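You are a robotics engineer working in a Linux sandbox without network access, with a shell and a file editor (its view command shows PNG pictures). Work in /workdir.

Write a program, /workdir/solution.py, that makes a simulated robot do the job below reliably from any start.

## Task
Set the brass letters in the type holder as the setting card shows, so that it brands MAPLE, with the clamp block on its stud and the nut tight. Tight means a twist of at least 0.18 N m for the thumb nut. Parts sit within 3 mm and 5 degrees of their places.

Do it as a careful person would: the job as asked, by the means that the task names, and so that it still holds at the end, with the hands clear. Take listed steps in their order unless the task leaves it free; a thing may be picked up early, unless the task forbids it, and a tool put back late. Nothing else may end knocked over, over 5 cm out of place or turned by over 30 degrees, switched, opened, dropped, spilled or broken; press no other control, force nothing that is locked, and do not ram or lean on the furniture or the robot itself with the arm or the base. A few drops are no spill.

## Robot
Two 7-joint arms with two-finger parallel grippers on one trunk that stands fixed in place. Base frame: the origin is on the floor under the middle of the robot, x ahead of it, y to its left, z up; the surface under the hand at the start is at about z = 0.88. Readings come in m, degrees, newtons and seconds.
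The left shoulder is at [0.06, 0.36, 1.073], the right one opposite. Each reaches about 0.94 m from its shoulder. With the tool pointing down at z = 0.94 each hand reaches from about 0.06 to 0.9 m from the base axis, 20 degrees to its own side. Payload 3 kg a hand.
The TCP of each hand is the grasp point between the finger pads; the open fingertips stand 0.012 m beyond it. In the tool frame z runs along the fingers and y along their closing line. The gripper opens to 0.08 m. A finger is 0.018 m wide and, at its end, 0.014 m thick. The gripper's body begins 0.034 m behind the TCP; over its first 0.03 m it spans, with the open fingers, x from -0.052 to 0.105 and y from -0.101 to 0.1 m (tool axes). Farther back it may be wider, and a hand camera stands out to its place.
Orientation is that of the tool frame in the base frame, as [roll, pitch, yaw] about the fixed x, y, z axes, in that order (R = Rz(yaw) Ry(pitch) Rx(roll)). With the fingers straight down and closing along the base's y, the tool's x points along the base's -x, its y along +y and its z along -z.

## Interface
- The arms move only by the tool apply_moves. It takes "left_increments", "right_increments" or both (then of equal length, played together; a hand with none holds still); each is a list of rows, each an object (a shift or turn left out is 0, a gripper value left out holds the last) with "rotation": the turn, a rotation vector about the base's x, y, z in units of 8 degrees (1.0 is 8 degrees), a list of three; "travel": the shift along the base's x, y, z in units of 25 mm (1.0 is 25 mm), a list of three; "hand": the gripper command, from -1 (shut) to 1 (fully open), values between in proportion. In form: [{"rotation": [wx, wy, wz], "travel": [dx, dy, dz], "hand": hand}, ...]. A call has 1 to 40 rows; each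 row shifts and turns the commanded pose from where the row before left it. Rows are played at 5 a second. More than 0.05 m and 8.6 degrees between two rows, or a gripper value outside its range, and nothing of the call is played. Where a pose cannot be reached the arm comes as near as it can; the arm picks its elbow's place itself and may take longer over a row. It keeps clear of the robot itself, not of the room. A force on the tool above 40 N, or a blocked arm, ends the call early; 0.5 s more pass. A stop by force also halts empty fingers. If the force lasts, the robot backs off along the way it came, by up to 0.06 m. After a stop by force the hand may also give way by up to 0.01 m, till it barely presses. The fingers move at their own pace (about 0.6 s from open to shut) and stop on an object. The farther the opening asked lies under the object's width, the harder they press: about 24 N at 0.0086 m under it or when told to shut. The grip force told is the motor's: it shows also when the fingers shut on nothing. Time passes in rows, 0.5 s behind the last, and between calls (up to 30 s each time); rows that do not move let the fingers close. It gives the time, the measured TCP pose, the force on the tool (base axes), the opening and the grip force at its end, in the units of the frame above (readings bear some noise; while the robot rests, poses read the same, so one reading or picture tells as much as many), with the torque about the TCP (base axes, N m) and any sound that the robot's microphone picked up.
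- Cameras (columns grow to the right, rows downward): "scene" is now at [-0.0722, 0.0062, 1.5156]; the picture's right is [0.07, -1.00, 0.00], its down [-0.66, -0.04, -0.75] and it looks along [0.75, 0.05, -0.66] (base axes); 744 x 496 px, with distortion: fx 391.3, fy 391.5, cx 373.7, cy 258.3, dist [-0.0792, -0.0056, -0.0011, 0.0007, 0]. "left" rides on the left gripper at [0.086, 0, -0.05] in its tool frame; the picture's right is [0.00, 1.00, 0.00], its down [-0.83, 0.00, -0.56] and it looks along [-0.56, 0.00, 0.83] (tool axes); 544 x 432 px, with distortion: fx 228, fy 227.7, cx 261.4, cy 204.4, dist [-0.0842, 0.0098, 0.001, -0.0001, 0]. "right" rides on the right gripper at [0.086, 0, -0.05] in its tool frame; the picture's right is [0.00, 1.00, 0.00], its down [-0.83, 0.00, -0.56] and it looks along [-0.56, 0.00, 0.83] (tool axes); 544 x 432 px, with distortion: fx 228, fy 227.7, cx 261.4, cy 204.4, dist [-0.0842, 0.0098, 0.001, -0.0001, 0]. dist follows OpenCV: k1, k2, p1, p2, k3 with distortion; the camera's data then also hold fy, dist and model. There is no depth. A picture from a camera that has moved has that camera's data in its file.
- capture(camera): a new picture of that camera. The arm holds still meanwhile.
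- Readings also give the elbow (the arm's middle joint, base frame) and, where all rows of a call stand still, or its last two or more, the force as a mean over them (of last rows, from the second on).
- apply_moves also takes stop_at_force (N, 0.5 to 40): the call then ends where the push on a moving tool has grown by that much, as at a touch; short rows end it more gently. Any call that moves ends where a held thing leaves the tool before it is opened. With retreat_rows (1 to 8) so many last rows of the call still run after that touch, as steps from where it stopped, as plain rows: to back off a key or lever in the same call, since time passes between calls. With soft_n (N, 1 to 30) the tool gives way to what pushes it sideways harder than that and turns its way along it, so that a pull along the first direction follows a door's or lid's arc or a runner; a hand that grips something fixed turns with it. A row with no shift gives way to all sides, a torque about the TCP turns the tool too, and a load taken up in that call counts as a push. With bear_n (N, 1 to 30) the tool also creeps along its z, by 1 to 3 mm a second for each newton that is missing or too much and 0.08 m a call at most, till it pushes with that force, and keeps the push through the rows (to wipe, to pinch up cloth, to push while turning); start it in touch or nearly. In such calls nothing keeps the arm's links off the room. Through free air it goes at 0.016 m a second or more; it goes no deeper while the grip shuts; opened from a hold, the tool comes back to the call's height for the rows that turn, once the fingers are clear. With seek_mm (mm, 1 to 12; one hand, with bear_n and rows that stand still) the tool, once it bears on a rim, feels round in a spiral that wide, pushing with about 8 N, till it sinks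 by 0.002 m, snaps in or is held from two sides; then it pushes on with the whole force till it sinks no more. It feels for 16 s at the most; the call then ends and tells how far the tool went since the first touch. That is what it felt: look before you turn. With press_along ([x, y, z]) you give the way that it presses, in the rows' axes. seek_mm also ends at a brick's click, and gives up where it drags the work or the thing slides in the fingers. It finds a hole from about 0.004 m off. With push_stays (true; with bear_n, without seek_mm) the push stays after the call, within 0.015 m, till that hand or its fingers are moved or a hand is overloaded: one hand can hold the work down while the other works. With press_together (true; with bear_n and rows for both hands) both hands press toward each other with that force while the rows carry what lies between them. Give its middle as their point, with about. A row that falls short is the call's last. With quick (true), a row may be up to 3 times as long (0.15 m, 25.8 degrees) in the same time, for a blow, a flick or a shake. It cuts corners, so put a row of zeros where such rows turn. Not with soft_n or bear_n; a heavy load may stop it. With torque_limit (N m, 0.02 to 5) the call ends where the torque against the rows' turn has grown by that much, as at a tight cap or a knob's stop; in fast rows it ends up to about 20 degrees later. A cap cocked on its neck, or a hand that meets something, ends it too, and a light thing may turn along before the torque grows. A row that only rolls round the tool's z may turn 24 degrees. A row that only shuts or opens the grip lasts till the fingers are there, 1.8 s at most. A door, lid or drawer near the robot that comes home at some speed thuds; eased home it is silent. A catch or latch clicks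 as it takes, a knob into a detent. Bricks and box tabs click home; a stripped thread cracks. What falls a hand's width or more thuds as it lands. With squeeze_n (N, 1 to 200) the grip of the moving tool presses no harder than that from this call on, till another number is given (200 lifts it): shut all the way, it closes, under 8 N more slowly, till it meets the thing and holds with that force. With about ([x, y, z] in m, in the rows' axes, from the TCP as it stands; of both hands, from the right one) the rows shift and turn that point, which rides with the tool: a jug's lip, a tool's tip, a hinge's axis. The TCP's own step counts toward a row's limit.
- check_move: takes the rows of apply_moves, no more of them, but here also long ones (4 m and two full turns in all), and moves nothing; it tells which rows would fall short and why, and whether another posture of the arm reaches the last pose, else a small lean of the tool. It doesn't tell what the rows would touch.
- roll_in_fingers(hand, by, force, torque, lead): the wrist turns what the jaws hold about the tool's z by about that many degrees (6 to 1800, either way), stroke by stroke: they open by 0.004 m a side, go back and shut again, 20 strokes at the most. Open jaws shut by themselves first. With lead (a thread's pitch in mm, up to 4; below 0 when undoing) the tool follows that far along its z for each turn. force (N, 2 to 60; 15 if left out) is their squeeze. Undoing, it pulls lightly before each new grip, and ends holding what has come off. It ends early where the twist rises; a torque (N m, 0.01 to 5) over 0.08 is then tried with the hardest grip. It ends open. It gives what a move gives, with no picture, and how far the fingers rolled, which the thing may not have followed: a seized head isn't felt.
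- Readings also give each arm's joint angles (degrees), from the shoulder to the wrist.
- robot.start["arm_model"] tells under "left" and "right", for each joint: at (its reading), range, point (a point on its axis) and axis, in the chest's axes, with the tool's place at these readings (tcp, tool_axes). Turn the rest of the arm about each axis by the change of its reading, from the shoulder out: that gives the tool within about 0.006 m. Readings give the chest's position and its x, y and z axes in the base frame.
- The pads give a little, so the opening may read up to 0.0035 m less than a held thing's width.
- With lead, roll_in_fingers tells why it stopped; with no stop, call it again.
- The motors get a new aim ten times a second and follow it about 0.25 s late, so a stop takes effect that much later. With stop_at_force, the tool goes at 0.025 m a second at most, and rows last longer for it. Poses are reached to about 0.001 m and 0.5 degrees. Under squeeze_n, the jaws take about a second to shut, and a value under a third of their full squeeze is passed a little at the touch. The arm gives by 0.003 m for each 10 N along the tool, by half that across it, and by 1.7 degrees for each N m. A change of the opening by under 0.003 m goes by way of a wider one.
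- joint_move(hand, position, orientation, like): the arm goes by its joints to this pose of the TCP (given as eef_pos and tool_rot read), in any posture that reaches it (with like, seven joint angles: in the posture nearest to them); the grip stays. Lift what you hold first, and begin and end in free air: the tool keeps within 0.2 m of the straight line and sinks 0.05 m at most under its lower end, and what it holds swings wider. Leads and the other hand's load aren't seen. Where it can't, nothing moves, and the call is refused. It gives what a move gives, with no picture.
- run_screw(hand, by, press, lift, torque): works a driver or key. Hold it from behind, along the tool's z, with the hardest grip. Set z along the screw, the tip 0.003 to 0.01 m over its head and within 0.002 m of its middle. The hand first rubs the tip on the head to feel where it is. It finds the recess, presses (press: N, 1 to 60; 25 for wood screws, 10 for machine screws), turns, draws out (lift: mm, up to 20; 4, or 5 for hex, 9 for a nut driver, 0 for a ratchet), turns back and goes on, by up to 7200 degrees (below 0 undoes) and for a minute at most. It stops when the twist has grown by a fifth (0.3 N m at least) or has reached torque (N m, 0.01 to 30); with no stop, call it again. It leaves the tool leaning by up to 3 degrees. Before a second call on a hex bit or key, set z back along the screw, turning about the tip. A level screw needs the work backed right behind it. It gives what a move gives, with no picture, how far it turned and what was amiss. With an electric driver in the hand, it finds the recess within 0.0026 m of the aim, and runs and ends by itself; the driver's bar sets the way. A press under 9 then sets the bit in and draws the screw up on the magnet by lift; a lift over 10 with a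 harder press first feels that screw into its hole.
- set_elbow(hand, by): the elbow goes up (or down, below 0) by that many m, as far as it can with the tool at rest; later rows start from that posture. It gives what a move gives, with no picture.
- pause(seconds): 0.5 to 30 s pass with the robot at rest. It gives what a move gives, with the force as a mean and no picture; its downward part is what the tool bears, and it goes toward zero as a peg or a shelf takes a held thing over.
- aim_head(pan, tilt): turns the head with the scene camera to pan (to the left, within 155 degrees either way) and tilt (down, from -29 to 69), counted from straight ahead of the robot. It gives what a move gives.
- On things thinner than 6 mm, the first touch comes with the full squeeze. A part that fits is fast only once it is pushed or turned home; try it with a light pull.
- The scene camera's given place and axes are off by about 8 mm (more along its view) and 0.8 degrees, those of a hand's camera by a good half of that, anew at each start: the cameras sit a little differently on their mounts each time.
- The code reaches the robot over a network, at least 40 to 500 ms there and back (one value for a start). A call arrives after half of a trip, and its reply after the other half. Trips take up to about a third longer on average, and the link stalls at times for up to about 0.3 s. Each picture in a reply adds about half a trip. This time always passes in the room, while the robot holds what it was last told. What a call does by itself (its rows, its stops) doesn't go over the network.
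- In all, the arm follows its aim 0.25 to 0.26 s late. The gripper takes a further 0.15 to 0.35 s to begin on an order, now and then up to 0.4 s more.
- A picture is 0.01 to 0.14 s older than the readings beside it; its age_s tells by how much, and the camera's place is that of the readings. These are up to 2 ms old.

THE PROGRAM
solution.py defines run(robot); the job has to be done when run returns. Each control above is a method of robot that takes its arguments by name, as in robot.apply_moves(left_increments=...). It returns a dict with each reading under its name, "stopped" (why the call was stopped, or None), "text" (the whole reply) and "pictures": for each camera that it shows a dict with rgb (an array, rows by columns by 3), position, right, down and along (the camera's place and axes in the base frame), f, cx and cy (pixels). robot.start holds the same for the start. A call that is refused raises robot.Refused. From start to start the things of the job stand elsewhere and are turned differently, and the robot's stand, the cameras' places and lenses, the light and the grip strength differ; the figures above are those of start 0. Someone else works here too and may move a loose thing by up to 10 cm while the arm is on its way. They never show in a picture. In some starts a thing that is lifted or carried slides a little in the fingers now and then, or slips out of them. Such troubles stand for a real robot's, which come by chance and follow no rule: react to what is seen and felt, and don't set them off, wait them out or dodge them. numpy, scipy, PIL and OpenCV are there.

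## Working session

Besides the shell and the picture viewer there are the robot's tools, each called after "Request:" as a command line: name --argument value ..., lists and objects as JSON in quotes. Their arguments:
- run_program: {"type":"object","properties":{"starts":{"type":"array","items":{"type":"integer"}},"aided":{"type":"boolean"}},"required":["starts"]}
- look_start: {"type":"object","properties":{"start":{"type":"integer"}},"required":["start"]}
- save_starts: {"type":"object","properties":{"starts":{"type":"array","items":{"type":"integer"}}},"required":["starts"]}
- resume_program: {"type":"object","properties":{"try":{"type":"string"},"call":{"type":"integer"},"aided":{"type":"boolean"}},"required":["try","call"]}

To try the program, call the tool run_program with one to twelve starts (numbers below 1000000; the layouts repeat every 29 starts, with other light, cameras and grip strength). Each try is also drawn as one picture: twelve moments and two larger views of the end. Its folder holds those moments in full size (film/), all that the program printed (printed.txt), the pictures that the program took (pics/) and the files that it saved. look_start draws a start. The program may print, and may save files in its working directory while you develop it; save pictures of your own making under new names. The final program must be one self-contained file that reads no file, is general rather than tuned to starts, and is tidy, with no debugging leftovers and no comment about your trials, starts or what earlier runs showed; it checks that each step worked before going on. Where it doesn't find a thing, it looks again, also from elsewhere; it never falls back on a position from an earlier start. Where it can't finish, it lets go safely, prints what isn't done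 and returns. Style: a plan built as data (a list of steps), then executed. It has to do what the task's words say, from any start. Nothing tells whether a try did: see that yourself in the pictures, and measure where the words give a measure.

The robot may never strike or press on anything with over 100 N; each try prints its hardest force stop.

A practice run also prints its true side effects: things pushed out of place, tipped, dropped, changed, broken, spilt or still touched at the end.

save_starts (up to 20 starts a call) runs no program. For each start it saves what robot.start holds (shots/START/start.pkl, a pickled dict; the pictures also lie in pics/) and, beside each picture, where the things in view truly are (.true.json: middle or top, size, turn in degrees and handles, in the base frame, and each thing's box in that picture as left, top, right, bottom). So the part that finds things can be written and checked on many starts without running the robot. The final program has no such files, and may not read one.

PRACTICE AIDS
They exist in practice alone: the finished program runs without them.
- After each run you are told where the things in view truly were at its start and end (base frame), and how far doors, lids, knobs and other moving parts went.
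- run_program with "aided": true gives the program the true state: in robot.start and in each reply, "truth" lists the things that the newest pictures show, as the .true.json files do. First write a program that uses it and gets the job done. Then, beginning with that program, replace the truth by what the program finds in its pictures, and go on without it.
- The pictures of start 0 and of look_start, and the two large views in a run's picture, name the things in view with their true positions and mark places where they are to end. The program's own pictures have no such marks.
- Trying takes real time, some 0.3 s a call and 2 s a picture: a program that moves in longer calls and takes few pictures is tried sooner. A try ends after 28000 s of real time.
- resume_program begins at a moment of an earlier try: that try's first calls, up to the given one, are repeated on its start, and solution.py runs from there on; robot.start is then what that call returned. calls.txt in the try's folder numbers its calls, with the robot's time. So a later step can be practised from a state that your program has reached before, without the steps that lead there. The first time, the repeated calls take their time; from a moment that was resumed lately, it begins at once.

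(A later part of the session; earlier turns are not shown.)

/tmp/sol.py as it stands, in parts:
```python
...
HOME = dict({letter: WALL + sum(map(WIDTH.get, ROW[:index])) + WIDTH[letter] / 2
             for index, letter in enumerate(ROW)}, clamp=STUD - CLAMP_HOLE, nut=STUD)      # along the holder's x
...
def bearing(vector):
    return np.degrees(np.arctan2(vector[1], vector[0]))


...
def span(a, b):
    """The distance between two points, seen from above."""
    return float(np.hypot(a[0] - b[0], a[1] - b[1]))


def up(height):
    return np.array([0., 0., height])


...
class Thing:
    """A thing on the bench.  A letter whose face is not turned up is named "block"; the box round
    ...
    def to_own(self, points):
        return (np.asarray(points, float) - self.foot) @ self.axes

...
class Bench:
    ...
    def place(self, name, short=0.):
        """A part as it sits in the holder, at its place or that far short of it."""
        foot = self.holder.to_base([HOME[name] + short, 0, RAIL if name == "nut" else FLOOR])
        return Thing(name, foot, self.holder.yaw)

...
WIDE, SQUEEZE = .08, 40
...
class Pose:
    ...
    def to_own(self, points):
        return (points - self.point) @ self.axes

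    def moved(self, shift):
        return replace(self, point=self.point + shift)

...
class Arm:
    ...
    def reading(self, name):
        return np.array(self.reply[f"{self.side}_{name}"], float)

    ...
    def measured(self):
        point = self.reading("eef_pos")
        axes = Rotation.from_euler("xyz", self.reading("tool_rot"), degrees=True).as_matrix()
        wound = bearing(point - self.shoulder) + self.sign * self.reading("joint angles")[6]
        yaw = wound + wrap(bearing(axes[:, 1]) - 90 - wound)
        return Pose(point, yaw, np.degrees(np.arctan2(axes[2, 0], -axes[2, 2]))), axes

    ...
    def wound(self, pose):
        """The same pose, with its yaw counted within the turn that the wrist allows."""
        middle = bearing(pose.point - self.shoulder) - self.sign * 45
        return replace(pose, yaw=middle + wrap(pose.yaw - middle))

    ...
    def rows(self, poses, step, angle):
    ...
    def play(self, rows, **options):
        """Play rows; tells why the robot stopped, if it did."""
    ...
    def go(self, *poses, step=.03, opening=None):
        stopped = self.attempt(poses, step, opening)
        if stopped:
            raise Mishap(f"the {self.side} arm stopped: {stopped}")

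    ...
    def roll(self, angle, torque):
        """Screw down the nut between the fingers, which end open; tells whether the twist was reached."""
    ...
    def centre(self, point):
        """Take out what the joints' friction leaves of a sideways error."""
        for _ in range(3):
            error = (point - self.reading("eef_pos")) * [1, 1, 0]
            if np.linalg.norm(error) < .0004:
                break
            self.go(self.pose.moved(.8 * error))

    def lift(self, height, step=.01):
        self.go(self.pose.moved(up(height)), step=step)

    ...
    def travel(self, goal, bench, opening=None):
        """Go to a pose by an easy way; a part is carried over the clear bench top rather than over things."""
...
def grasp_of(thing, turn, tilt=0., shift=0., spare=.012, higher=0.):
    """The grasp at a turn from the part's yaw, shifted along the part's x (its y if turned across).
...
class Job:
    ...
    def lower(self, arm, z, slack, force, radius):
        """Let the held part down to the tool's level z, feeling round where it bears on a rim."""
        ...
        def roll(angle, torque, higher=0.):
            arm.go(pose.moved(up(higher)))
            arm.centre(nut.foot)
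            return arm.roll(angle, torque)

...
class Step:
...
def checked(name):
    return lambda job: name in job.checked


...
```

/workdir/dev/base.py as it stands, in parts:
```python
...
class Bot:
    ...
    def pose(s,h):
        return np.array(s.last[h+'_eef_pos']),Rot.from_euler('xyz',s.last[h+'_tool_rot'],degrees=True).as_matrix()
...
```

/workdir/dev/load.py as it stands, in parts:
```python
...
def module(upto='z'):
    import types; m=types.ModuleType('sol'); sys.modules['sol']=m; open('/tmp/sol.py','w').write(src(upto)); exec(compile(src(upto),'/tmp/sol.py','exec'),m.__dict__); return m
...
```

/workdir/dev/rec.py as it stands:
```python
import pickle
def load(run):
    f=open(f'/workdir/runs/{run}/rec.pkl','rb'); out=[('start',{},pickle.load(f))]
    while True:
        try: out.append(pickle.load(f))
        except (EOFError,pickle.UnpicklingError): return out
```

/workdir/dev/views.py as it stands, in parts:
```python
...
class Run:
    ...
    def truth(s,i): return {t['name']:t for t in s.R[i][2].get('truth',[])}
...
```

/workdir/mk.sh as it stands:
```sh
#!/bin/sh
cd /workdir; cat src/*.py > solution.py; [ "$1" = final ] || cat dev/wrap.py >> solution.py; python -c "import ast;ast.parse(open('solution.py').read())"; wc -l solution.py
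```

View /workdir/v/a.png

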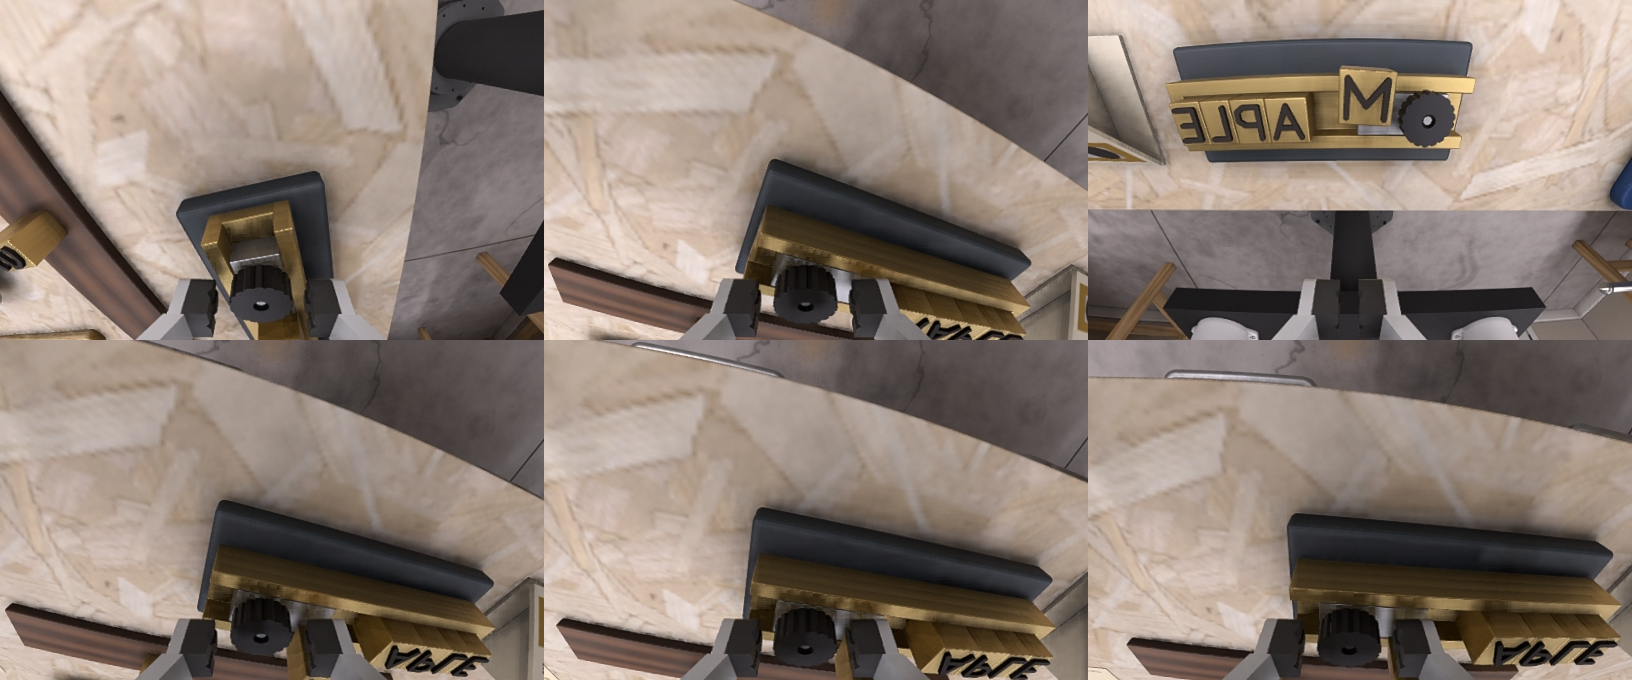

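```bash
cd /workdir; for r in 016_start16 017_start10 017_start16 018_start10 018_start16; do echo == $r; head -c 1300 runs/$r/printed.txt; done; cat /tmp/t26.py; echo; python - <<'E'
import sys,glob; sys.path.insert(0,'dev')
import rec,os
for run in sorted(os.listdir('runs')):
    if run<'019': continue
    R=rec.load(run); last=0; out=[]
    for n,k,r in R:
        if not isinstance(r,dict): continue
        if n=='roll_in_fingers' and k['by']<360:
            out.append(f"{k['torque']}:{r['clock']-last:.0f}s/{r['fingers rolled']:.0f}/{r['strokes']}/{r[k['hand']+'_tool_rot'][2]:.0f}")
        last=r.get('clock',last)
    print(run,*out)
E
```

```text
== 016_start16
roll 720 0.12 720.0 5 None 0.9336
roll 720 0.12 720.0 5 None 0.931
roll 720 0.12 352.0 4 the twist at the wrist rose to the torque asked for 0.9307
roll 90 0.16 15.0 2 the twist at the wrist rose to the torque asked for 0.931
roll 90 0.19 18.0 2 the twist at the wrist rose to the torque asked for 0.9301
roll 90 0.21 22.0 2 the twist at the wrist rose to the torque asked for 0.9298
roll 90 0.23 90.0 2 None 0.9299
roll 90 0.25 90.0 2 None 0.9296
roll 90 0.27 90.0 2 None 0.929
moments [ 0.1   0.12  0.1   0.07 -0.01  0.05  0.03 -0.11  0.04 -0.13  0.04 -0.03
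  0.01] 19.9
moments [ 0.04  0.16 -0.02  0.12  0.06  0.07  0.04  0.    0.06 -0.07 -0.05 -0.04
 -0.05] 20.1
0.15 stopped in row 3 (left hand): the torque grew by the amount asked; the commanded pose is now the measured one [ 0.03 -0.01  0.04]
0.2 None [-0.01 -0.01  0.  ]
Done.
last seen E[3,65,-22] L[-57,139,-14] P[167,16,-22] A[139,72,-22] M[-160,-13,-22] clamp[1,1,0] nut[0,1,0]
calls 181 clock 511 cpu 48
== 017_start10
roll 720 0.06 355.0 11 False nut -23.0 holder -91.0
roll 720 0.06 530.0 11 False nut 172.0 holder -91.0
roll 720 0.06 410.0 9 False nut 122.0 holder -91.0
roll 720 0.06 499.0 9 True nut -29.0 holder -91.0
roll 90 0.06 1.0 2 True nut -31.0 holder -91.0
roll 90 0.1 2.0 2 True nut -36.0 holder -91.0
roll 90 0.14 1.0 2 True nut -40.0 holder -91.0
roll 90 0.18 1.0 2 True nut -51.0 holder -91.0
roll 90 0.2 1.0 2 True nut -53.0 holder -91.0
roll 90 0.2 1.0 2 True nut -52.0 holder -91.0
roll 90 0.24 1.0 2 True nut -53.0 holder -91.0
roll 90 0.27 1.0 2 True nut -51.0 holder -91.0
roll 90 0.27 1.0 2 True nut -57.0 holder -91.0
roll 90 0.32 2.0 2 True nut -53.0 holder -91.0
roll 90 0.36 1.0 2 True nut -59.0 holder -91.0
Done.
last seen E[246,-64,-22] L[74,162,-22] P[-151,-4,-22] A[212,56,-22] M[137,49,-22] clamp[0,0,0] nut[1,0,0]
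calls 145 clock 650 cpu 50
== 017_start16
roll 720 0.06 535.0 10 False nut -78.0 holder -90.0
roll 720 0.06 720.0 9 False nut -83.0 holder -91.0
roll 720 0.06 339.0 10 False nut -62.0 holder -91.0
roll 720 0.06 182.0 7 True nut 90.0 holder -90.0
roll 90 0.06 2.0 2 True nut 92.0 holder -90.0
roll 90 0.1 2.0 2 True nut 87.0 holder -91.0
roll 90 0.14 2.0 2 True nut 80.0 holder -91.0
roll 90 0.18 17.0 2 True nut 76.0 holder -91.0
roll 90 0.2 21.0 2 True nut 73.0 holder -90.0
roll 90 0.2 22.0 2 True nut 73.0 holder -90.0
roll 90 0.24 90.0 2 False nut 72.0 holder -90.0
roll 90 0.27 90.0 2 False nut 72.0 holder -90.0
roll 90 0.27 90.0 2 False nut 71.0 holder -90.0
roll 90 0.32 90.0 2 False nut 71.0 holder -90.0
roll 90 0.36 90.0 2 False nut 70.0 holder -90.0
Done.
last seen E[5,65,-22] L[-55,140,-14] P[167,13,-22] A[140,69,-22] M[-160,-11,-22] clamp[0,0,0] nut[1,-1,0]
calls 162 clock 636 cpu 57
== 018_start10
roll 720 0.1 720.0 5 False nut -28.0 holder -91.0
roll 720 0.1 720.0 5 False nut -28.0 holder -92.0
roll 720 0.1 362.0 4 True nut -33.0 holder -92.0
0:-33/-92:-3,2,-2 2:-35/-92:6,2,5 4:-37/-92:15,7,4 6:-39/-92:9,4,4 8:-41/-92:12,7,-2 10:-43/-92:17,17,9 12:-45/-92:12,12,5 14:-47/-92:14,14,2 16:-47/-92:16,24,7 18:-48/-92:15,9,-4 20:-48/-92:13,-1,3 22:-48/-92:13,6,11 24:-48/-92:14,4,0 26:-48/-92:14,7,0 28:-48/-92:16,19,-2 30:-48/-92:32,11,8 32:-50/-92:33,14,11 34:-51/-92:23,17,21 36:-53/-92:28,17,20 38:-54/-92:26,22,18 40:-56/-92:33,21,16 42:-57/-92:38,29,24 44:-58/-92:34,19,20 46:-59/-92:48,26,25
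-59.0
Done.
last seen E[248,-59,-22] L[72,165,-22] P[-150,-5,-22] A[211,62,-22] M[137,53,-22] clamp[0,0,0] nut[1,-1,0]
calls 201 clock 429 cpu 40
== 018_start16
roll 720 0.1 720.0 5 False nut 95.0 holder -91.0
roll 720 0.1 720.0 5 False nut 96.0 holder -91.0
roll 720 0.1 352.0 4 True nut 86.0 holder -91.0
0:86/-91:2,-3,-4 2:86/-91:-1,-5,-1 4:86/-91:1,-1,0 6:86/-91:2,-1,-4 8:86/-91:0,-3,-2 10:86/-91:9,3,11 12:84/-91:11,2,6 14:83/-91:15,5,6 16:81/-91:13,15,0 18:80/-91:15,6,5 20:78/-91:15,7,9 22:77/-91:11,15,11 24:76/-91:17,17,1 26:75/-91:10,9,8 28:75/-91:18,10,10 30:75/-91:19,10,9 32:75/-91:12,12,13 34:75/-91:6,6,8 36:75/-91:11,7,5 38:75/-91:10,1,2 40:75/-91:8,11,5 42:75/-91:3,4,2 44:75/-91:8,4,-5 46:75/-91:0,-1,-2
75.0
Done.
last seen E[3,66,-22] L[-57,140,-14] P[167,17,-22] A[139,73,-22] M[-160,-12,-22] clamp[0,0,0] nut[1,0,0]
calls 223 clock 447 cpu 46
import sys,glob; sys.path.insert(0,'dev')
import rec
for run in sorted(g for p in sys.argv[1:] for g in glob.glob('runs/'+p+'_*')):
    run=run[5:]; R=rec.load(run); T={}; y0=None; out=[]; rolled=False
    for i,(n,k,r) in enumerate(R):
        if not isinstance(r,dict): continue
        for t in r.get('truth') or []: T[t['name']]=t
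        if n=='roll_in_fingers':
            if k['by']==360: y0=T['thumb nut']['yaw']-T['type holder']['yaw']; out=[]
            last=k; rolled=True; g=k['hand']
        if n=='capture' and y0 is not None and rolled and any(t['name']=='thumb nut' for t in r.get('truth') or []):
            out.append(f"{last['torque']}:{(y0-(T['thumb nut']['yaw']-T['type holder']['yaw'])+180)%360-180:.0f}"); rolled=False
    if out: print(run,max(q.get(g+'_grasp_force',0) for m,kk,q in R if isinstance(q,dict)),*out[-13:])

019_start0
019_start1
019_start12 0.2:13s/0/2/139 0.32:14s/17/2/118 0.32:14s/17/2/118
019_start13 0.2:12s/0/2/-153 0.32:13s/21/2/-179 0.32:9s/90/2/117
019_start16 0.2:12s/1/2/-152 0.32:9s/90/2/124 0.32:16s/90/3/124
019_start19 0.2:14s/21/2/124 0.32:8s/90/2/57 0.32:8s/90/2/56
019_start3
019_start7 0.2:28s/220/4/80 0.32:14s/31/2/139 0.32:18s/90/3/79
020_start0 0.2:13s/17/2/125 0.32:13s/17/2/123 0.32:8s/120/2/24 0.32:13s/21/2/123
020_start1 0.2:12s/2/2/-159 0.32:10s/120/2/83 0.32:13s/1/2/-159 0.32:18s/120/3/-157
020_start3 0.2:12s/0/2/-148 0.32:10s/120/2/91 0.32:12s/1/2/-151 0.32:10s/120/2/91
021_start11
021_start15 0.2:12s/1/2/131 0.32:12s/1/2/127 0.32:12s/10/2/124 0.32:12s/11/2/122
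021_start17
021_start18 0.2:13s/2/2/172 0.32:13s/12/2/160 0.32:10s/120/2/62 0.32:9s/120/2/61
021_start2 0.2:13s/12/2/-168 0.32:13s/8/2/-167 0.32:13s/1/2/-170 0.32:13s/2/2/-170
021_start4 0.2:14s/22/2/-175 0.32:42s/21/1/-171 0.2:14s/21/2/-172 0.32:14s/21/2/-172 0.32:16s/50/2/154 0.32:14s/22/2/-176
021_start8
021_start9
022_start11 0.2:12s/0/2/-148 0.32:12s/1/2/-153 0.32:12s/1/2/-153 0.32:12s/1/2/-154
022_start17 0.2:14s/22/2/176 0.32:9s/120/2/83 0.32:9s/120/2/83 0.32:9s/120/2/83
022_start33
022_start47 0.2:13s/2/2/163 0.32:8s/120/2/61 0.32:8s/120/2/62 0.32:9s/120/2/61
022_start8 0.2:13s/1/2/-158 0.32:39s/1/1/-161 0.2:12s/1/2/-150 0.32:13s/11/2/-167 0.32:13s/17/2/-170 0.32:14s/21/2/-174
022_start9 0.2:12s/0/2/140 0.32:14s/29/2/104 0.32:12s/2/2/138 0.32:24s/60/4/74
```

```bash
cd /workdir; cp solution.py /tmp/keep_solution.py; cat > solution.py <<'E'
def run(robot):
    r = robot.roll_in_fingers(hand="right", by=120, force=40, torque=.32, lead=.8)
    print(r["clock"], r["right_eef_pos"], r["right_tool_rot"], r["right_gripper_width"], r["stopped"], r["text"][-400:])
E
```

```text
(no output)
```

Request:
resume_program --try "022_start8" --call 445 --aided true

```text
start 8: the program ran to its end; ended at 861 s after 1 calls; force stops 0; side effects: none; picture: runs/023_start8/film.png
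truly, at the start (base frame, m): letter e type middle [0.765, 0.129, 0.901], turned -109.0 degrees; letter l type middle [0.814, -0.115, 0.893], turned -118.0 degrees; letter p type middle [0.725, 0.069, 0.893], turned -102.0 degrees; letter a type middle [0.787, -0.022, 0.901], turned -157.0 degrees; letter m type middle [0.719, -0.012, 0.893], turned -110.0 degrees; clamp block middle [0.705, -0.111, 0.886], turned -156.0 degrees; thumb nut middle [0.628, -0.129, 0.887], turned -6.0 degrees; vice jaw middle [0.59, -0.3, 0.95], slid to 0.0 (shut 0.0, open 0.08); vice screw bar middle [0.515, -0.3, 0.926], turned to 0.0 degrees (shut 0.0, open 200.0); setting card middle [0.663, 0.236, 0.922], turned -93.0 degrees; type holder middle [0.655, 0.02, 0.903], turned -90.0 degrees; letter s type middle [0.773, -0.072, 0.901], turned -89.0 degrees; pasteboard care card middle [0.855, -0.3, 0.88], turned -86.0 degrees; letter h type middle [0.776, 0.072, 0.901], turned -93.0 degrees; type board middle [0.774, -0.024, 0.884], turned -91.0 degrees; bench scale tare button middle [0.884, -0.155, 0.899], slid to -0.0 (shut 0.0, open 0.002)
truly, at the end (base frame, m): letter e type middle [0.659, 0.069, 0.915], turned -87.0 degrees; letter l type middle [0.66, 0.053, 0.915], turned -88.0 degrees; letter p type middle [0.661, 0.037, 0.915], turned -87.0 degrees; letter a type middle [0.658, -0.112, 0.891], turned -60.0 degrees; letter m type middle [0.662, 0.009, 0.923], turned -24.0 degrees; clamp block middle [0.705, -0.111, 0.886], turned -156.0 degrees; thumb nut middle [0.628, -0.129, 0.887], turned -6.0 degrees; type holder middle [0.662, 0.005, 0.903], turned -87.0 degrees; type board middle [0.774, -0.024, 0.884], turned -91.0 degrees; letter s type middle [0.773,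 -0.072, 0.901], turned -89.0 degrees; letter h type middle [0.776, 0.072, 0.901], turned -93.0 degrees; setting card middle [0.663, 0.236, 0.922], turned -93.0 degrees; wax drawer middle [0.766, -0.127, 0.723], slid to 0.0 (shut 0.0, open 0.33); bench scale tare button middle [0.884, -0.155, 0.899], slid to -0.0 (shut 0.0, open 0.002); vice jaw middle [0.59, -0.3, 0.95], slid to 0.0 (shut 0.0, open 0.08); vice screw bar middle [0.515, -0.3, 0.926], turned to 0.0 degrees (shut 0.0, open 200.0)
truly, parts that move: vice jaw slides from 0 (shut) to 80 (open) mm: 0 at the start, 0 to 0 on the way, 0 at the end; vice screw bar turns from 0 (shut) to 200 (open) degrees: 0 at the start, 0 to 0 on the way, 0 at the end; bench scale tare button slides from 0 (shut) to 2 (open) mm: -0 at the start, -0 to -0 on the way, -0 at the end; wax drawer slides from 0 (shut) to 330 (open) mm: 0 at the start, 0 to 0 on the way, 0 at the end; abrasives drawer slides from 0 (shut) to 330 (open) mm: 0 at the start, 0 to 0 on the way, 0 at the end
861.2 [0.6541, -0.0149, 0.938] [-179.4, 0.0, 167.2] 0.0 the jaws are shut, and hold nothing  -0.02, 0.03]
right_moment: [0.0, -0.02, -0.02]
right_gripper_width: 0.0
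right_grasp_force: 29.3
right_joint angles: [26.0, 32.2, 5.0, 92.5, -3.8, 55.8, 45.2]
right_elbow: [0.2695, -0.2493, 1.295]
chest position: [0.0, 0.0, 1.0731]
chest axes: [[1.0, 0.0, 0.0], [0.0, 1.0, 0.0], [0.0, 0.0, 1.0]]
head pan, tilt: [-3.0, 37.9]
fingers rolled: 0.0
strokes: 0
stopped: the jaws are shut, and hold nothing
```

```bash
cd /workdir; cp /tmp/keep_solution.py solution.py; python - <<'E'
import sys,glob; sys.path.insert(0,'dev')
import rec,os
for run in ['015_start16']:
    R=rec.load(run); last=0; T={}
    for i,(n,k,r) in enumerate(R):
        if not isinstance(r,dict): continue
        for t in r.get('truth') or []: T[t['name']]=t
        if n=='roll_in_fingers':
            h=k['hand']; print(i,k['by'],k['torque'],f"{r['clock']-last:.0f}s",r['fingers rolled'],r['strokes'],prev[h+'_eef_pos'],prev[h+'_tool_rot'][2],'->',r[h+'_eef_pos'],r[h+'_tool_rot'][2],(r['stopped'] or '')[:20],[ (T[q]['centre'],T[q]['yaw']) for q in ('thumb nut','type holder','letter m type')])
        last=r.get('clock',last)
        if 'left_eef_pos' in r: prev=r
E
grep -h "roll_" runs/019*/trace.txt runs/02[0-2]*/trace.txt | grep -c .
```

```text
634 360 0.27 29s 360.0 4 [0.5555, -0.032, 0.9356] 59.6 -> [0.5549, -0.0328, 0.9346] 59.4  [([0.555, -0.033, 0.926], 106.0), ([0.555, 0.021, 0.903], -90.0), ([0.555, 0.014, 0.915], -90.0)]
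639 720 0.27 43s 720.0 5 [0.5547, -0.032, 0.938] 141.6 -> [0.5548, -0.0326, 0.9359] -38.6  [([0.555, -0.033, 0.924], 104.0), ([0.556, 0.021, 0.903], -90.0), ([0.555, 0.014, 0.915], -90.0)]
641 720 0.27 43s 720.0 5 [0.5544, -0.0322, 0.9359] 141.7 -> [0.5549, -0.0326, 0.9345] -38.8  [([0.555, -0.033, 0.922], 100.0), ([0.556, 0.021, 0.903], -90.0), ([0.555, 0.014, 0.915], -90.0)]
646 720 0.27 44s 720.0 5 [0.554, -0.0317, 0.9339] 141.7 -> [0.5546, -0.0325, 0.9348] -38.6  [([0.555, -0.033, 0.921], 92.0), ([0.555, 0.021, 0.903], -91.0), ([0.555, 0.014, 0.915], -91.0)]
651 720 0.27 55s 720.0 6 [0.5542, -0.0315, 0.9342] 141.5 -> [0.5542, -0.0325, 0.9354] -36.9  [([0.555, -0.033, 0.921], 90.0), ([0.555, 0.021, 0.903], -91.0), ([0.555, 0.014, 0.915], -91.0)]
656 720 0.27 48s 720.0 5 [0.554, -0.0326, 0.9354] 141.7 -> [0.5543, -0.0322, 0.9371] -38.1  [([0.555, -0.033, 0.921], 89.0), ([0.555, 0.021, 0.903], -91.0), ([0.555, 0.014, 0.915], -91.0)]
658 720 0.27 49s 720.0 5 [0.5543, -0.0319, 0.9362] 141.6 -> [0.5546, -0.0326, 0.9378] -38.0  [([0.554, -0.033, 0.921], 87.0), ([0.555, 0.021, 0.903], -91.0), ([0.555, 0.014, 0.915], -91.0)]
660 720 0.27 49s 720.0 5 [0.5543, -0.0324, 0.9371] 141.6 -> [0.5535, -0.0324, 0.9386] -38.9  [([0.554, -0.033, 0.921], 86.0), ([0.555, 0.021, 0.903], -91.0), ([0.555, 0.014, 0.915], -91.0)]
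665 720 0.27 46s 720.0 5 [0.5548, -0.0313, 0.9381] 141.4 -> [0.5563, -0.033, 0.938] -38.5  [([0.555, -0.032, 0.921], 86.0), ([0.555, 0.022, 0.903], -91.0), ([0.555, 0.014, 0.915], -91.0)]
679 720 0.27 48s 720.0 5 [0.5555, -0.0325, 0.9372] 141.5 -> [0.554, -0.032, 0.9387] -38.9  [([0.555, -0.032, 0.921], 86.0), ([0.555, 0.022, 0.903], -91.0), ([0.555, 0.014, 0.915], -91.0)]
684 720 0.27 54s 720.0 5 [0.555, -0.0316, 0.9393] 141.2 -> [0.5554, -0.0318, 0.9382] -48.8  [([0.556, -0.032, 0.921], 85.0), ([0.556, 0.022, 0.903], -90.0), ([0.556, 0.015, 0.915], -90.0)]
689 720 0.27 45s 720.0 5 [0.5554, -0.0324, 0.9378] 142.1 -> [0.5534, -0.0316, 0.939] -39.0  [([0.554, -0.032, 0.921], 85.0), ([0.555, 0.022, 0.903], -91.0), ([0.555, 0.014, 0.915], -91.0)]
692 720 0.27 46s 720.0 5 [0.5552, -0.0321, 0.9379] 141.6 -> [0.5537, -0.032, 0.9385] -38.7  [([0.554, -0.032, 0.921], 85.0), ([0.555, 0.022, 0.903], -91.0), ([0.554, 0.014, 0.915], -91.0)]
697 720 0.27 46s 720.0 5 [0.5554, -0.0323, 0.9382] 141.5 -> [0.5531, -0.0316, 0.9386] -38.9  [([0.553, -0.032, 0.921], 85.0), ([0.554, 0.022, 0.903], -91.0), ([0.554, 0.014, 0.915], -91.0)]
702 720 0.27 45s 720.0 5 [0.5552, -0.0323, 0.9378] 141.9 -> [0.5545, -0.0336, 0.9381] -38.8  [([0.552, -0.032, 0.921], 84.0), ([0.554, 0.022, 0.903], -92.0), ([0.553, 0.015, 0.915], -92.0)]
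706 720 0.27 44s 720.0 5 [0.5556, -0.032, 0.9384] 141.6 -> [0.5522, -0.0304, 0.9381] -39.0  [([0.553, -0.031, 0.921], 85.0), ([0.554, 0.023, 0.903], -91.0), ([0.554, 0.015, 0.915], -91.0)]
711 720 0.27 82s 580.0 4 [0.5552, -0.0318, 0.9379] 141.9 -> [0.5507, -0.0273, 0.9399] 101.7 the grip shut on not [([0.521, -0.028, 0.921], 81.0), ([0.525, 0.026, 0.903], -94.0), ([0.524, 0.018, 0.915], -94.0)]
739 720 0.27 80s 640.0 6 [0.5223, -0.0268, 0.9366] 140.0 -> [0.5217, -0.0249, 0.9408] -140.4 the grip shut on not [([0.474, -0.036, 0.921], 68.0), ([0.489, 0.016, 0.903], -107.0), ([0.487, 0.008, 0.915], -106.0)]
741 720 0.27 2s 0.0 0 [0.5217, -0.028, 0.9404] 140.1 -> [0.5218, -0.028, 0.9405] 140.1 the jaws are shut, a [([0.474, -0.036, 0.921], 68.0), ([0.489, 0.016, 0.903], -107.0), ([0.487, 0.008, 0.915], -106.0)]
743 720 0.27 2s 0.0 0 [0.5217, -0.0279, 0.9417] 140.1 -> [0.5217, -0.0279, 0.9417] 140.1 the jaws are shut, a [([0.474, -0.036, 0.921], 68.0), ([0.489, 0.016, 0.903], -107.0), ([0.487, 0.008, 0.915], -106.0)]
745 720 0.27 2s 0.0 0 [0.5218, -0.0279, 0.9417] 139.6 -> [0.5218, -0.0279, 0.9417] 139.6 the jaws are shut, a [([0.474, -0.036, 0.921], 68.0), ([0.489, 0.016, 0.903], -107.0), ([0.487, 0.008, 0.915], -106.0)]
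747 720 0.27 2s 0.0 0 [0.5216, -0.0279, 0.9417] 140.1 -> [0.5216, -0.0279, 0.9417] 140.1 the jaws are shut, a [([0.474, -0.036, 0.921], 68.0), ([0.489, 0.016, 0.903], -107.0), ([0.487, 0.008, 0.915], -106.0)]
749 720 0.27 2s 0.0 0 [0.5216, -0.0279, 0.9417] 140.1 -> [0.5216, -0.0279, 0.9417] 140.1 the jaws are shut, a [([0.474, -0.036, 0.921], 68.0), ([0.489, 0.016, 0.903], -107.0), ([0.487, 0.008, 0.915], -106.0)]
751 720 0.27 2s 0.0 0 [0.5217, -0.0279, 0.9417] 140.1 -> [0.5217, -0.0279, 0.9417] 140.1 the jaws are shut, a [([0.474, -0.036, 0.921], 68.0), ([0.489, 0.016, 0.903], -107.0), ([0.487, 0.008, 0.915], -106.0)]
753 720 0.27 2s 0.0 0 [0.5218, -0.0279, 0.9417] 139.6 -> [0.5217, -0.0279, 0.9418] 139.6 the jaws are shut, a [([0.474, -0.036, 0.921], 68.0), ([0.489, 0.016, 0.903], -107.0), ([0.487, 0.008, 0.915], -106.0)]
781 720 0.27 45s 720.0 5 [0.4748, -0.0352, 0.939] 137.0 -> [0.4738, -0.0359, 0.9388] -43.6  [([0.473, -0.035, 0.921], 68.0), ([0.489, 0.016, 0.903], -107.0), ([0.487, 0.009, 0.915], -107.0)]
786 720 0.27 45s 720.0 5 [0.4752, -0.0359, 0.9389] 136.3 -> [0.4733, -0.0354, 0.9386] -44.2  [([0.473, -0.035, 0.921], 68.0), ([0.489, 0.016, 0.903], -107.0), ([0.487, 0.009, 0.915], -107.0)]
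791 720 0.27 61s 661.0 6 [0.4754, -0.0348, 0.9389] 136.0 -> [0.4749, -0.0329, 0.9372] 54.3  [([0.473, -0.035, 0.921], 68.0), ([0.489, 0.017, 0.903], -107.0), ([0.487, 0.009, 0.915], -107.0)]
796 720 0.27 47s 720.0 5 [0.4745, -0.0363, 0.9369] 136.6 -> [0.4716, -0.0345, 0.9379] -43.8  [([0.473, -0.035, 0.921], 67.0), ([0.489, 0.017, 0.903], -107.0), ([0.486, 0.01, 0.915], -107.0)]
799 720 0.27 26s 176.0 2 [0.4747, -0.0353, 0.9381] 136.0 -> [0.4733, -0.0326, 0.9413] -8.1 the grip shut on not [([0.482, -0.04, 0.921], 70.0), ([0.495, 0.013, 0.903], -104.0), ([0.494, 0.005, 0.915], -104.0)]
804 720 0.27 2s 0.0 0 [0.475, -0.0359, 0.9406] 136.3 -> [0.475, -0.0359, 0.9406] 136.3 the jaws are shut, a [([0.482, -0.04, 0.921], 70.0), ([0.495, 0.013, 0.903], -104.0), ([0.494, 0.005, 0.915], -104.0)]
807 720 0.27 2s 0.0 0 [0.4747, -0.0356, 0.9409] 136.3 -> [0.4747, -0.0356, 0.941] 136.3 the jaws are shut, a [([0.482, -0.04, 0.921], 70.0), ([0.495, 0.013, 0.903], -104.0), ([0.494, 0.005, 0.915], -104.0)]
811 720 0.27 2s 0.0 0 [0.4747, -0.0358, 0.9409] 136.3 -> [0.4747, -0.0358, 0.9409] 136.3 the jaws are shut, a [([0.482, -0.04, 0.921], 70.0), ([0.495, 0.013, 0.903], -104.0), ([0.494, 0.005, 0.915], -104.0)]
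138
```

```bash
cd /workdir; ./mk.sh; cat >> solution.py <<'E'

def _exp(self):
    bench = self.bench; nut = bench.place("nut"); rec = self.robot
    arm = min(self.planner.arms, key=lambda a: a.parked)
    base = grasp_of(nut, 0, higher=.001).pose
    start = min((arm.wound(replace(base, yaw=nut.yaw + 50 + k)) for k in (0, 180)), key=lambda p: abs(p.yaw - 50 - bearing(p.point - arm.shoulder) + arm.sign * 45))
    def yaw():
        rec.capture(camera=arm.side); h = rec.truth['type holder']
        return f"{(rec.truth['thumb nut']['yaw'] - h['yaw']) % 360:.0f}"
    def stroke(torque, speed, angle=100, log=True):
        arm.go(start if angle > 0 else replace(start, yaw=start.yaw - 60)); arm.centre(nut.foot)
        arm.play([dict(hand=-1), {}, {}], squeeze_n=200); arm.opening = 0; w = arm.width; g = arm.reading('grasp_force')
        y0 = arm.measured()[0].yaw
        end = replace(arm.pose, yaw=arm.pose.yaw - angle)
        st = arm.play(arm.rows([end], .01, speed) + [{}], torque_limit=torque)
        if not st: arm.pose, arm.axes = end, end.axes
        t = y0 - arm.measured()[0].yaw; m = arm.reading('moment')[2]; w2 = arm.width
        arm.play([dict(hand=.033 / WIDE * 2 - 1), {}, {}]); arm.opening = .033
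        return bool(st), (f"{t:.0f}{'!' * bool(st)}{yaw()}" if log or st else '') + (f'(w{w2*1000:.0f})' if abs(w2 - .0247) > .0015 else ''), g
    arm.travel(start.moved(up(.005)), bench, .033)
    for n, speed in enumerate((7.5, 3, 20, 7.5)):
        out = []; stops = 0
        for i in range(24 if n == 0 else 6):
            st, s, g = stroke(.2, speed, log=n > 0 or i > 15); out.append(s); stops += st
            if stops > 1: break
        print(speed, g, i, *filter(None, out), '|', *[stroke(.32, speed)[1] for _ in range(5)], rec.truth['type holder']['centre'][:2], rec.truth['type holder']['yaw'])
        stroke(2, 7.5, -50); stroke(2, 7.5, -20)
    out = []
    for tq in (.2, .2, .2, .32, .32, .32):
        arm.go(start); arm.centre(nut.foot); r = arm.roll(100, tq); out.append(f"{arm.reply['fingers rolled']:.0f}{'!' * r}{yaw()}")
    print('skill', *out)
    arm.lift(.03); self.checked.add('nut')
PLAN = [PLAN[0], PLAN[-4], PLAN[-2], Step('x', _exp, checked('nut'), 1)]
E
```

```text
1967 solution.py
```

Request:
run_program --starts '[16,10]' --aided true

```text
start 16: the program ran to its end; ended at 1054 s after 503 calls; force stops 0; side effects: none; picture: runs/024_start16/film.png
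truly, at the start (base frame, m): letter e type middle [0.62, 0.081, 0.893], turned -170.0 degrees; letter l type middle [0.695, 0.125, 0.901], turned 53.0 degrees; letter p type middle [0.568, -0.113, 0.893], turned 163.0 degrees; letter a type middle [0.624, -0.105, 0.893], turned 26.0 degrees; letter m type middle [0.544, 0.174, 0.893], turned 151.0 degrees; clamp block middle [0.494, -0.145, 0.886], turned 179.0 degrees; thumb nut middle [0.598, -0.172, 0.887], turned 95.0 degrees; setting card middle [0.653, 0.264, 0.922], turned -97.0 degrees; vice jaw middle [0.49, -0.3, 0.95], slid to 0.0 (shut 0.0, open 0.08); letter h type middle [0.682, 0.081, 0.901], turned -94.0 degrees; pasteboard care card middle [0.755, -0.3, 0.88], turned -86.0 degrees; vice screw bar middle [0.415, -0.3, 0.926], turned to 0.0 degrees (shut 0.0, open 200.0); bench scale tare button middle [0.784, -0.155, 0.899], slid to -0.0 (shut 0.0, open 0.002); bare ash butter board middle [0.815, 0.245, 0.886], turned 0.0 degrees; type holder middle [0.555, 0.02, 0.903], turned -90.0 degrees; letter s type middle [0.676, -0.063, 0.901], turned -90.0 degrees
truly, at the end (base frame, m): letter e type middle [0.62, 0.081, 0.893], turned -170.0 degrees; letter l type middle [0.695, 0.125, 0.901], turned 53.0 degrees; letter p type middle [0.568, -0.113, 0.893], turned 163.0 degrees; letter a type middle [0.624, -0.105, 0.893], turned 26.0 degrees; letter m type middle [0.544, 0.174, 0.893], turned 151.0 degrees; clamp block middle [0.555, -0.025, 0.908], turned -91.0 degrees; thumb nut middle [0.555, -0.034, 0.921], turned 85.0 degrees; vice screw bar middle [0.415, -0.3, 0.926], turned to 0.0 degrees (shut 0.0, open 200.0); vice jaw middle [0.49, -0.3, 0.95], slid to 0.0 (shut 0.0, open 0.08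)
truly, parts that move: vice jaw slides from 0 (shut) to 80 (open) mm: 0 at the start, 0 to 0 on the way, 0 at the end; vice screw bar turns from 0 (shut) to 200 (open) degrees: 0 at the start, 0 to 0 on the way, 0 at the end; bench scale tare button slides from 0 (shut) to 2 (open) mm: -0 at the start, -0 to -0 on the way, -0 at the end; wax drawer slides from 0 (shut) to 330 (open) mm: 0 at the start, 0 to 0 on the way, 0 at the end; abrasives drawer slides from 0 (shut) to 330 (open) mm: 0 at the start, 0 to 0 on the way, 0 at the end; dial turns from 0 (shut) to 355 (open) degrees: 0 at the start, 0 to 0 on the way, 0 at the end
7.5 19.7 19 100294 100202 26!188 2!187 | 100183 100183 100182 100182 100181 [0.555, 0.021] -90.0
3 19.7 1 27!189 1!187 | 100183 100182 99180 100179 99179 [0.555, 0.02] -91.0
20 19.9 2 42!180 100179 42!179 | 100179 100179 100178 100178 100178 [0.555, 0.02] -91.0
7.5 19.5 1 9!178 10!178 | 100178 100177 100177 100177 100176 [0.556, 0.02] -91.0
skill 8!177 87!176 11!176 100176 100176 100176
Done.
nut yaw ['87!176', '11!176', '100176', '100176', '100176']
last seen E[2,63,-22] L[-58,137,-14] P[166,14,-22] A[138,70,-22] M[-161,-15,-22] clamp[1,0,0] nut[1,0,0]
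calls 503 clock 1054 cpu 66

start 10: the program ran to its end; ended at 805 s after 420 calls; force stops 0; side effects: none; picture: runs/024_start10/film.png
truly, at the start (base frame, m): letter e type middle [0.437, -0.06, 0.893], turned 141.0 degrees; letter l type middle [0.666, 0.092, 0.893], turned -110.0 degrees; letter p type middle [0.503, 0.304, 0.893], turned -80.0 degrees; letter a type middle [0.557, -0.078, 0.893], turned -103.0 degrees; letter m type middle [0.55, -0.025, 0.893], turned -179.0 degrees; clamp block middle [0.49, -0.056, 0.886], turned -74.0 degrees; thumb nut middle [0.466, 0.003, 0.887], turned -26.0 degrees; vice jaw middle [0.44, -0.2, 0.95], slid to 0.0 (shut 0.0, open 0.08); vice screw bar middle [0.365, -0.2, 0.926], turned to 0.0 degrees (shut 0.0, open 200.0); setting card middle [0.604, 0.366, 0.922], turned -72.0 degrees; letter h type middle [0.62, 0.181, 0.901], turned -92.0 degrees; pasteboard care card middle [0.705, -0.2, 0.88], turned -86.0 degrees; type holder middle [0.505, 0.12, 0.903], turned -90.0 degrees; letter s type middle [0.62, 0.037, 0.901], turned -88.0 degrees; bench scale tare button middle [0.734, -0.055, 0.899], slid to -0.0 (shut 0.0, open 0.002); type board middle [0.62, 0.085, 0.884], turned -90.0 degrees
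truly, at the end (base frame, m): letter e type middle [0.437, -0.06, 0.893], turned 141.0 degrees; letter l type middle [0.666, 0.092, 0.893], turned -110.0 degrees; letter p type middle [0.503, 0.304, 0.893], turned -80.0 degrees; letter a type middle [0.557, -0.078, 0.893], turned -103.0 degrees; letter m type middle [0.55, -0.025, 0.893], turned -179.0 degrees; clamp block middle [0.507, 0.076, 0.908], turned -90.0 degrees; thumb nut middle [0.507, 0.066, 0.921], turned -57.0 degrees
truly, parts that move: vice jaw slides from 0 (shut) to 80 (open) mm: 0 at the start, 0 to 0 on the way, 0 at the end; vice screw bar turns from 0 (shut) to 200 (open) degrees: 0 at the start, 0 to 0 on the way, 0 at the end; bench scale tare button slides from 0 (shut) to 2 (open) mm: -0 at the start, -0 to -0 on the way, -0 at the end; wax drawer slides from 0 (shut) to 330 (open) mm: 0 at the start, 0 to 0 on the way, 0 at the end; abrasives drawer slides from 0 (shut) to 330 (open) mm: 0 at the start, 0 to 0 on the way, 0 at the end
7.5 42.7 19 100163 10062 14!49 3!47 | 6!47 30!35 3!33 4!33 3!33 [0.506, 0.12] -90.0
3 43.2 1 53!49 1!47 | 6!41 2!38 1!36 1!35 2!34 [0.507, 0.12] -89.0
20 42.9 1 62!35 4!31 | 6!31 4!31 5!31 5!31 5!31 [0.507, 0.12] -90.0
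7.5 43.4 1 52!48 1!41 | 2!36 2!33 3!33 3!33 3!33 [0.507, 0.12] -90.0
skill 42!51 1!48 2!36 1!33 2!33 1!33
Done.
nut yaw ['1!48', '2!36', '1!33', '2!33', '1!33']
last seen E[244,-70,-22] L[77,159,-22] P[-151,-4,-22] A[212,50,-22] M[138,43,-22] clamp[0,0,0] nut[0,0,0]
calls 420 clock 805 cpu 58
```

```bash
cd /workdir; for r in 022_start11 022_start47 022_start33; do echo == $r; cat runs/$r/printed.txt | cut -c1-200; grep -n '^ *[0-9]* *[0-9]* !' runs/$r/trace.txt | cut -c1-150; done; python - <<'E'
import sys; sys.path.insert(0,'dev')
import rec,re,load,numpy as np
S=load.module()
for run in ('022_start11','022_start47'):
    R=rec.load(run)
    for l in open(f'runs/{run}/trace.txt'):
        if '! check_row' in l:
            c=int(l.split()[0]); T={t['name']:t for t in R[c][2]['truth']}
            h=T['type holder']; H=S.Thing('holder',np.array([*h['centre'][:2],.88]),h['yaw'])
            print(run,c,h['centre'],h['yaw'],[(n,np.round((H.to_own(T[k]['centre'])-[S.HOME[n],0,.0355])*1000).tolist(),T[k]['yaw'],T[k].get('tilt')) for n in S.ROW if (k:=f'letter {n.lower()} type') in T and S.span(T[k]['centre'],h['centre'])<.075])
E
```

```text
== 022_start11
Hitch: the right arm stopped: a pose was out of reach.
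Hitch: the M does not sit right.
Done.
nut yaw ['360!263', '0!257', '1!254', '1!252', '1!252']
last seen E[1,0,0] L[0,0,0] P[0,0,0] A[0,0,0] M[0,0,0] clamp[0,-1,0] nut[1,-1,0]
calls 536 clock 1169 cpu 149
141: 93  181 ! examine the right arm stopped: a pose was out of reach
142: 93  181 ! locate the right arm stopped: a pose was out of reach
== 022_start47
Hitch: the E does not sit right.
Hitch: the A is not where it was.
Hitch: the A does not sit right.
held 416 clamp [-0.8  0.1  1.3] tilt 4
Hitch: the nut has left the fingers.
Done.
nut yaw ['374!76', '2!74', '12073', '12072', '12072']
last seen E[1,0,0] L[1,-1,0] P[0,-1,0] A[0,0,0] M[1,0,0] clamp[1,0,0] nut[1,0,0]
calls 531 clock 1054 cpu 161
350:225  373 ! confirm the A is not where it was
== 022_start33
Hitch: the right arm stopped: stopped in row 2 (right hand): the arm was blocked (forearm on something outside); the commanded pose is now the measured one.
Hitch: the right arm stopped: stopped in row 3 (right hand): the arm was blocked; the commanded pose is now the measured one.
Hitch: the fingers did not get hold of the stray.
Hitch: the fingers did not get hold of the stray.
Hitch: the fingers did not get hold of the stray.
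Hitch: the fingers did not get hold of the stray.
Hitch: the fingers did not get hold of the stray.
Hitch: the fingers did not get hold of the stray.
Not done: set the letter E; check the letter E; set the letter L; check the letter L; set the letter P; check the letter P; set the letter A; check the letter A; set the letter M; check the letter M; 
nut yaw []
last seen E[116,170,-22] L[-140,156,-22] P[-77,165,-22] A[142,-42,-22] M[148,115,-14] clamp[140,18,-22] nut[-51,62,-34]
calls 423 clock 745 cpu 209
120: 82  150 ! put_down the right arm stopped: stopped in row 2 (right hand): the arm was blocked (forearm on something outside); the commanded pose i
201:139  240 ! put_down the right arm stopped: stopped in row 3 (right hand): the arm was blocked; the commanded pose is now the measured one
```

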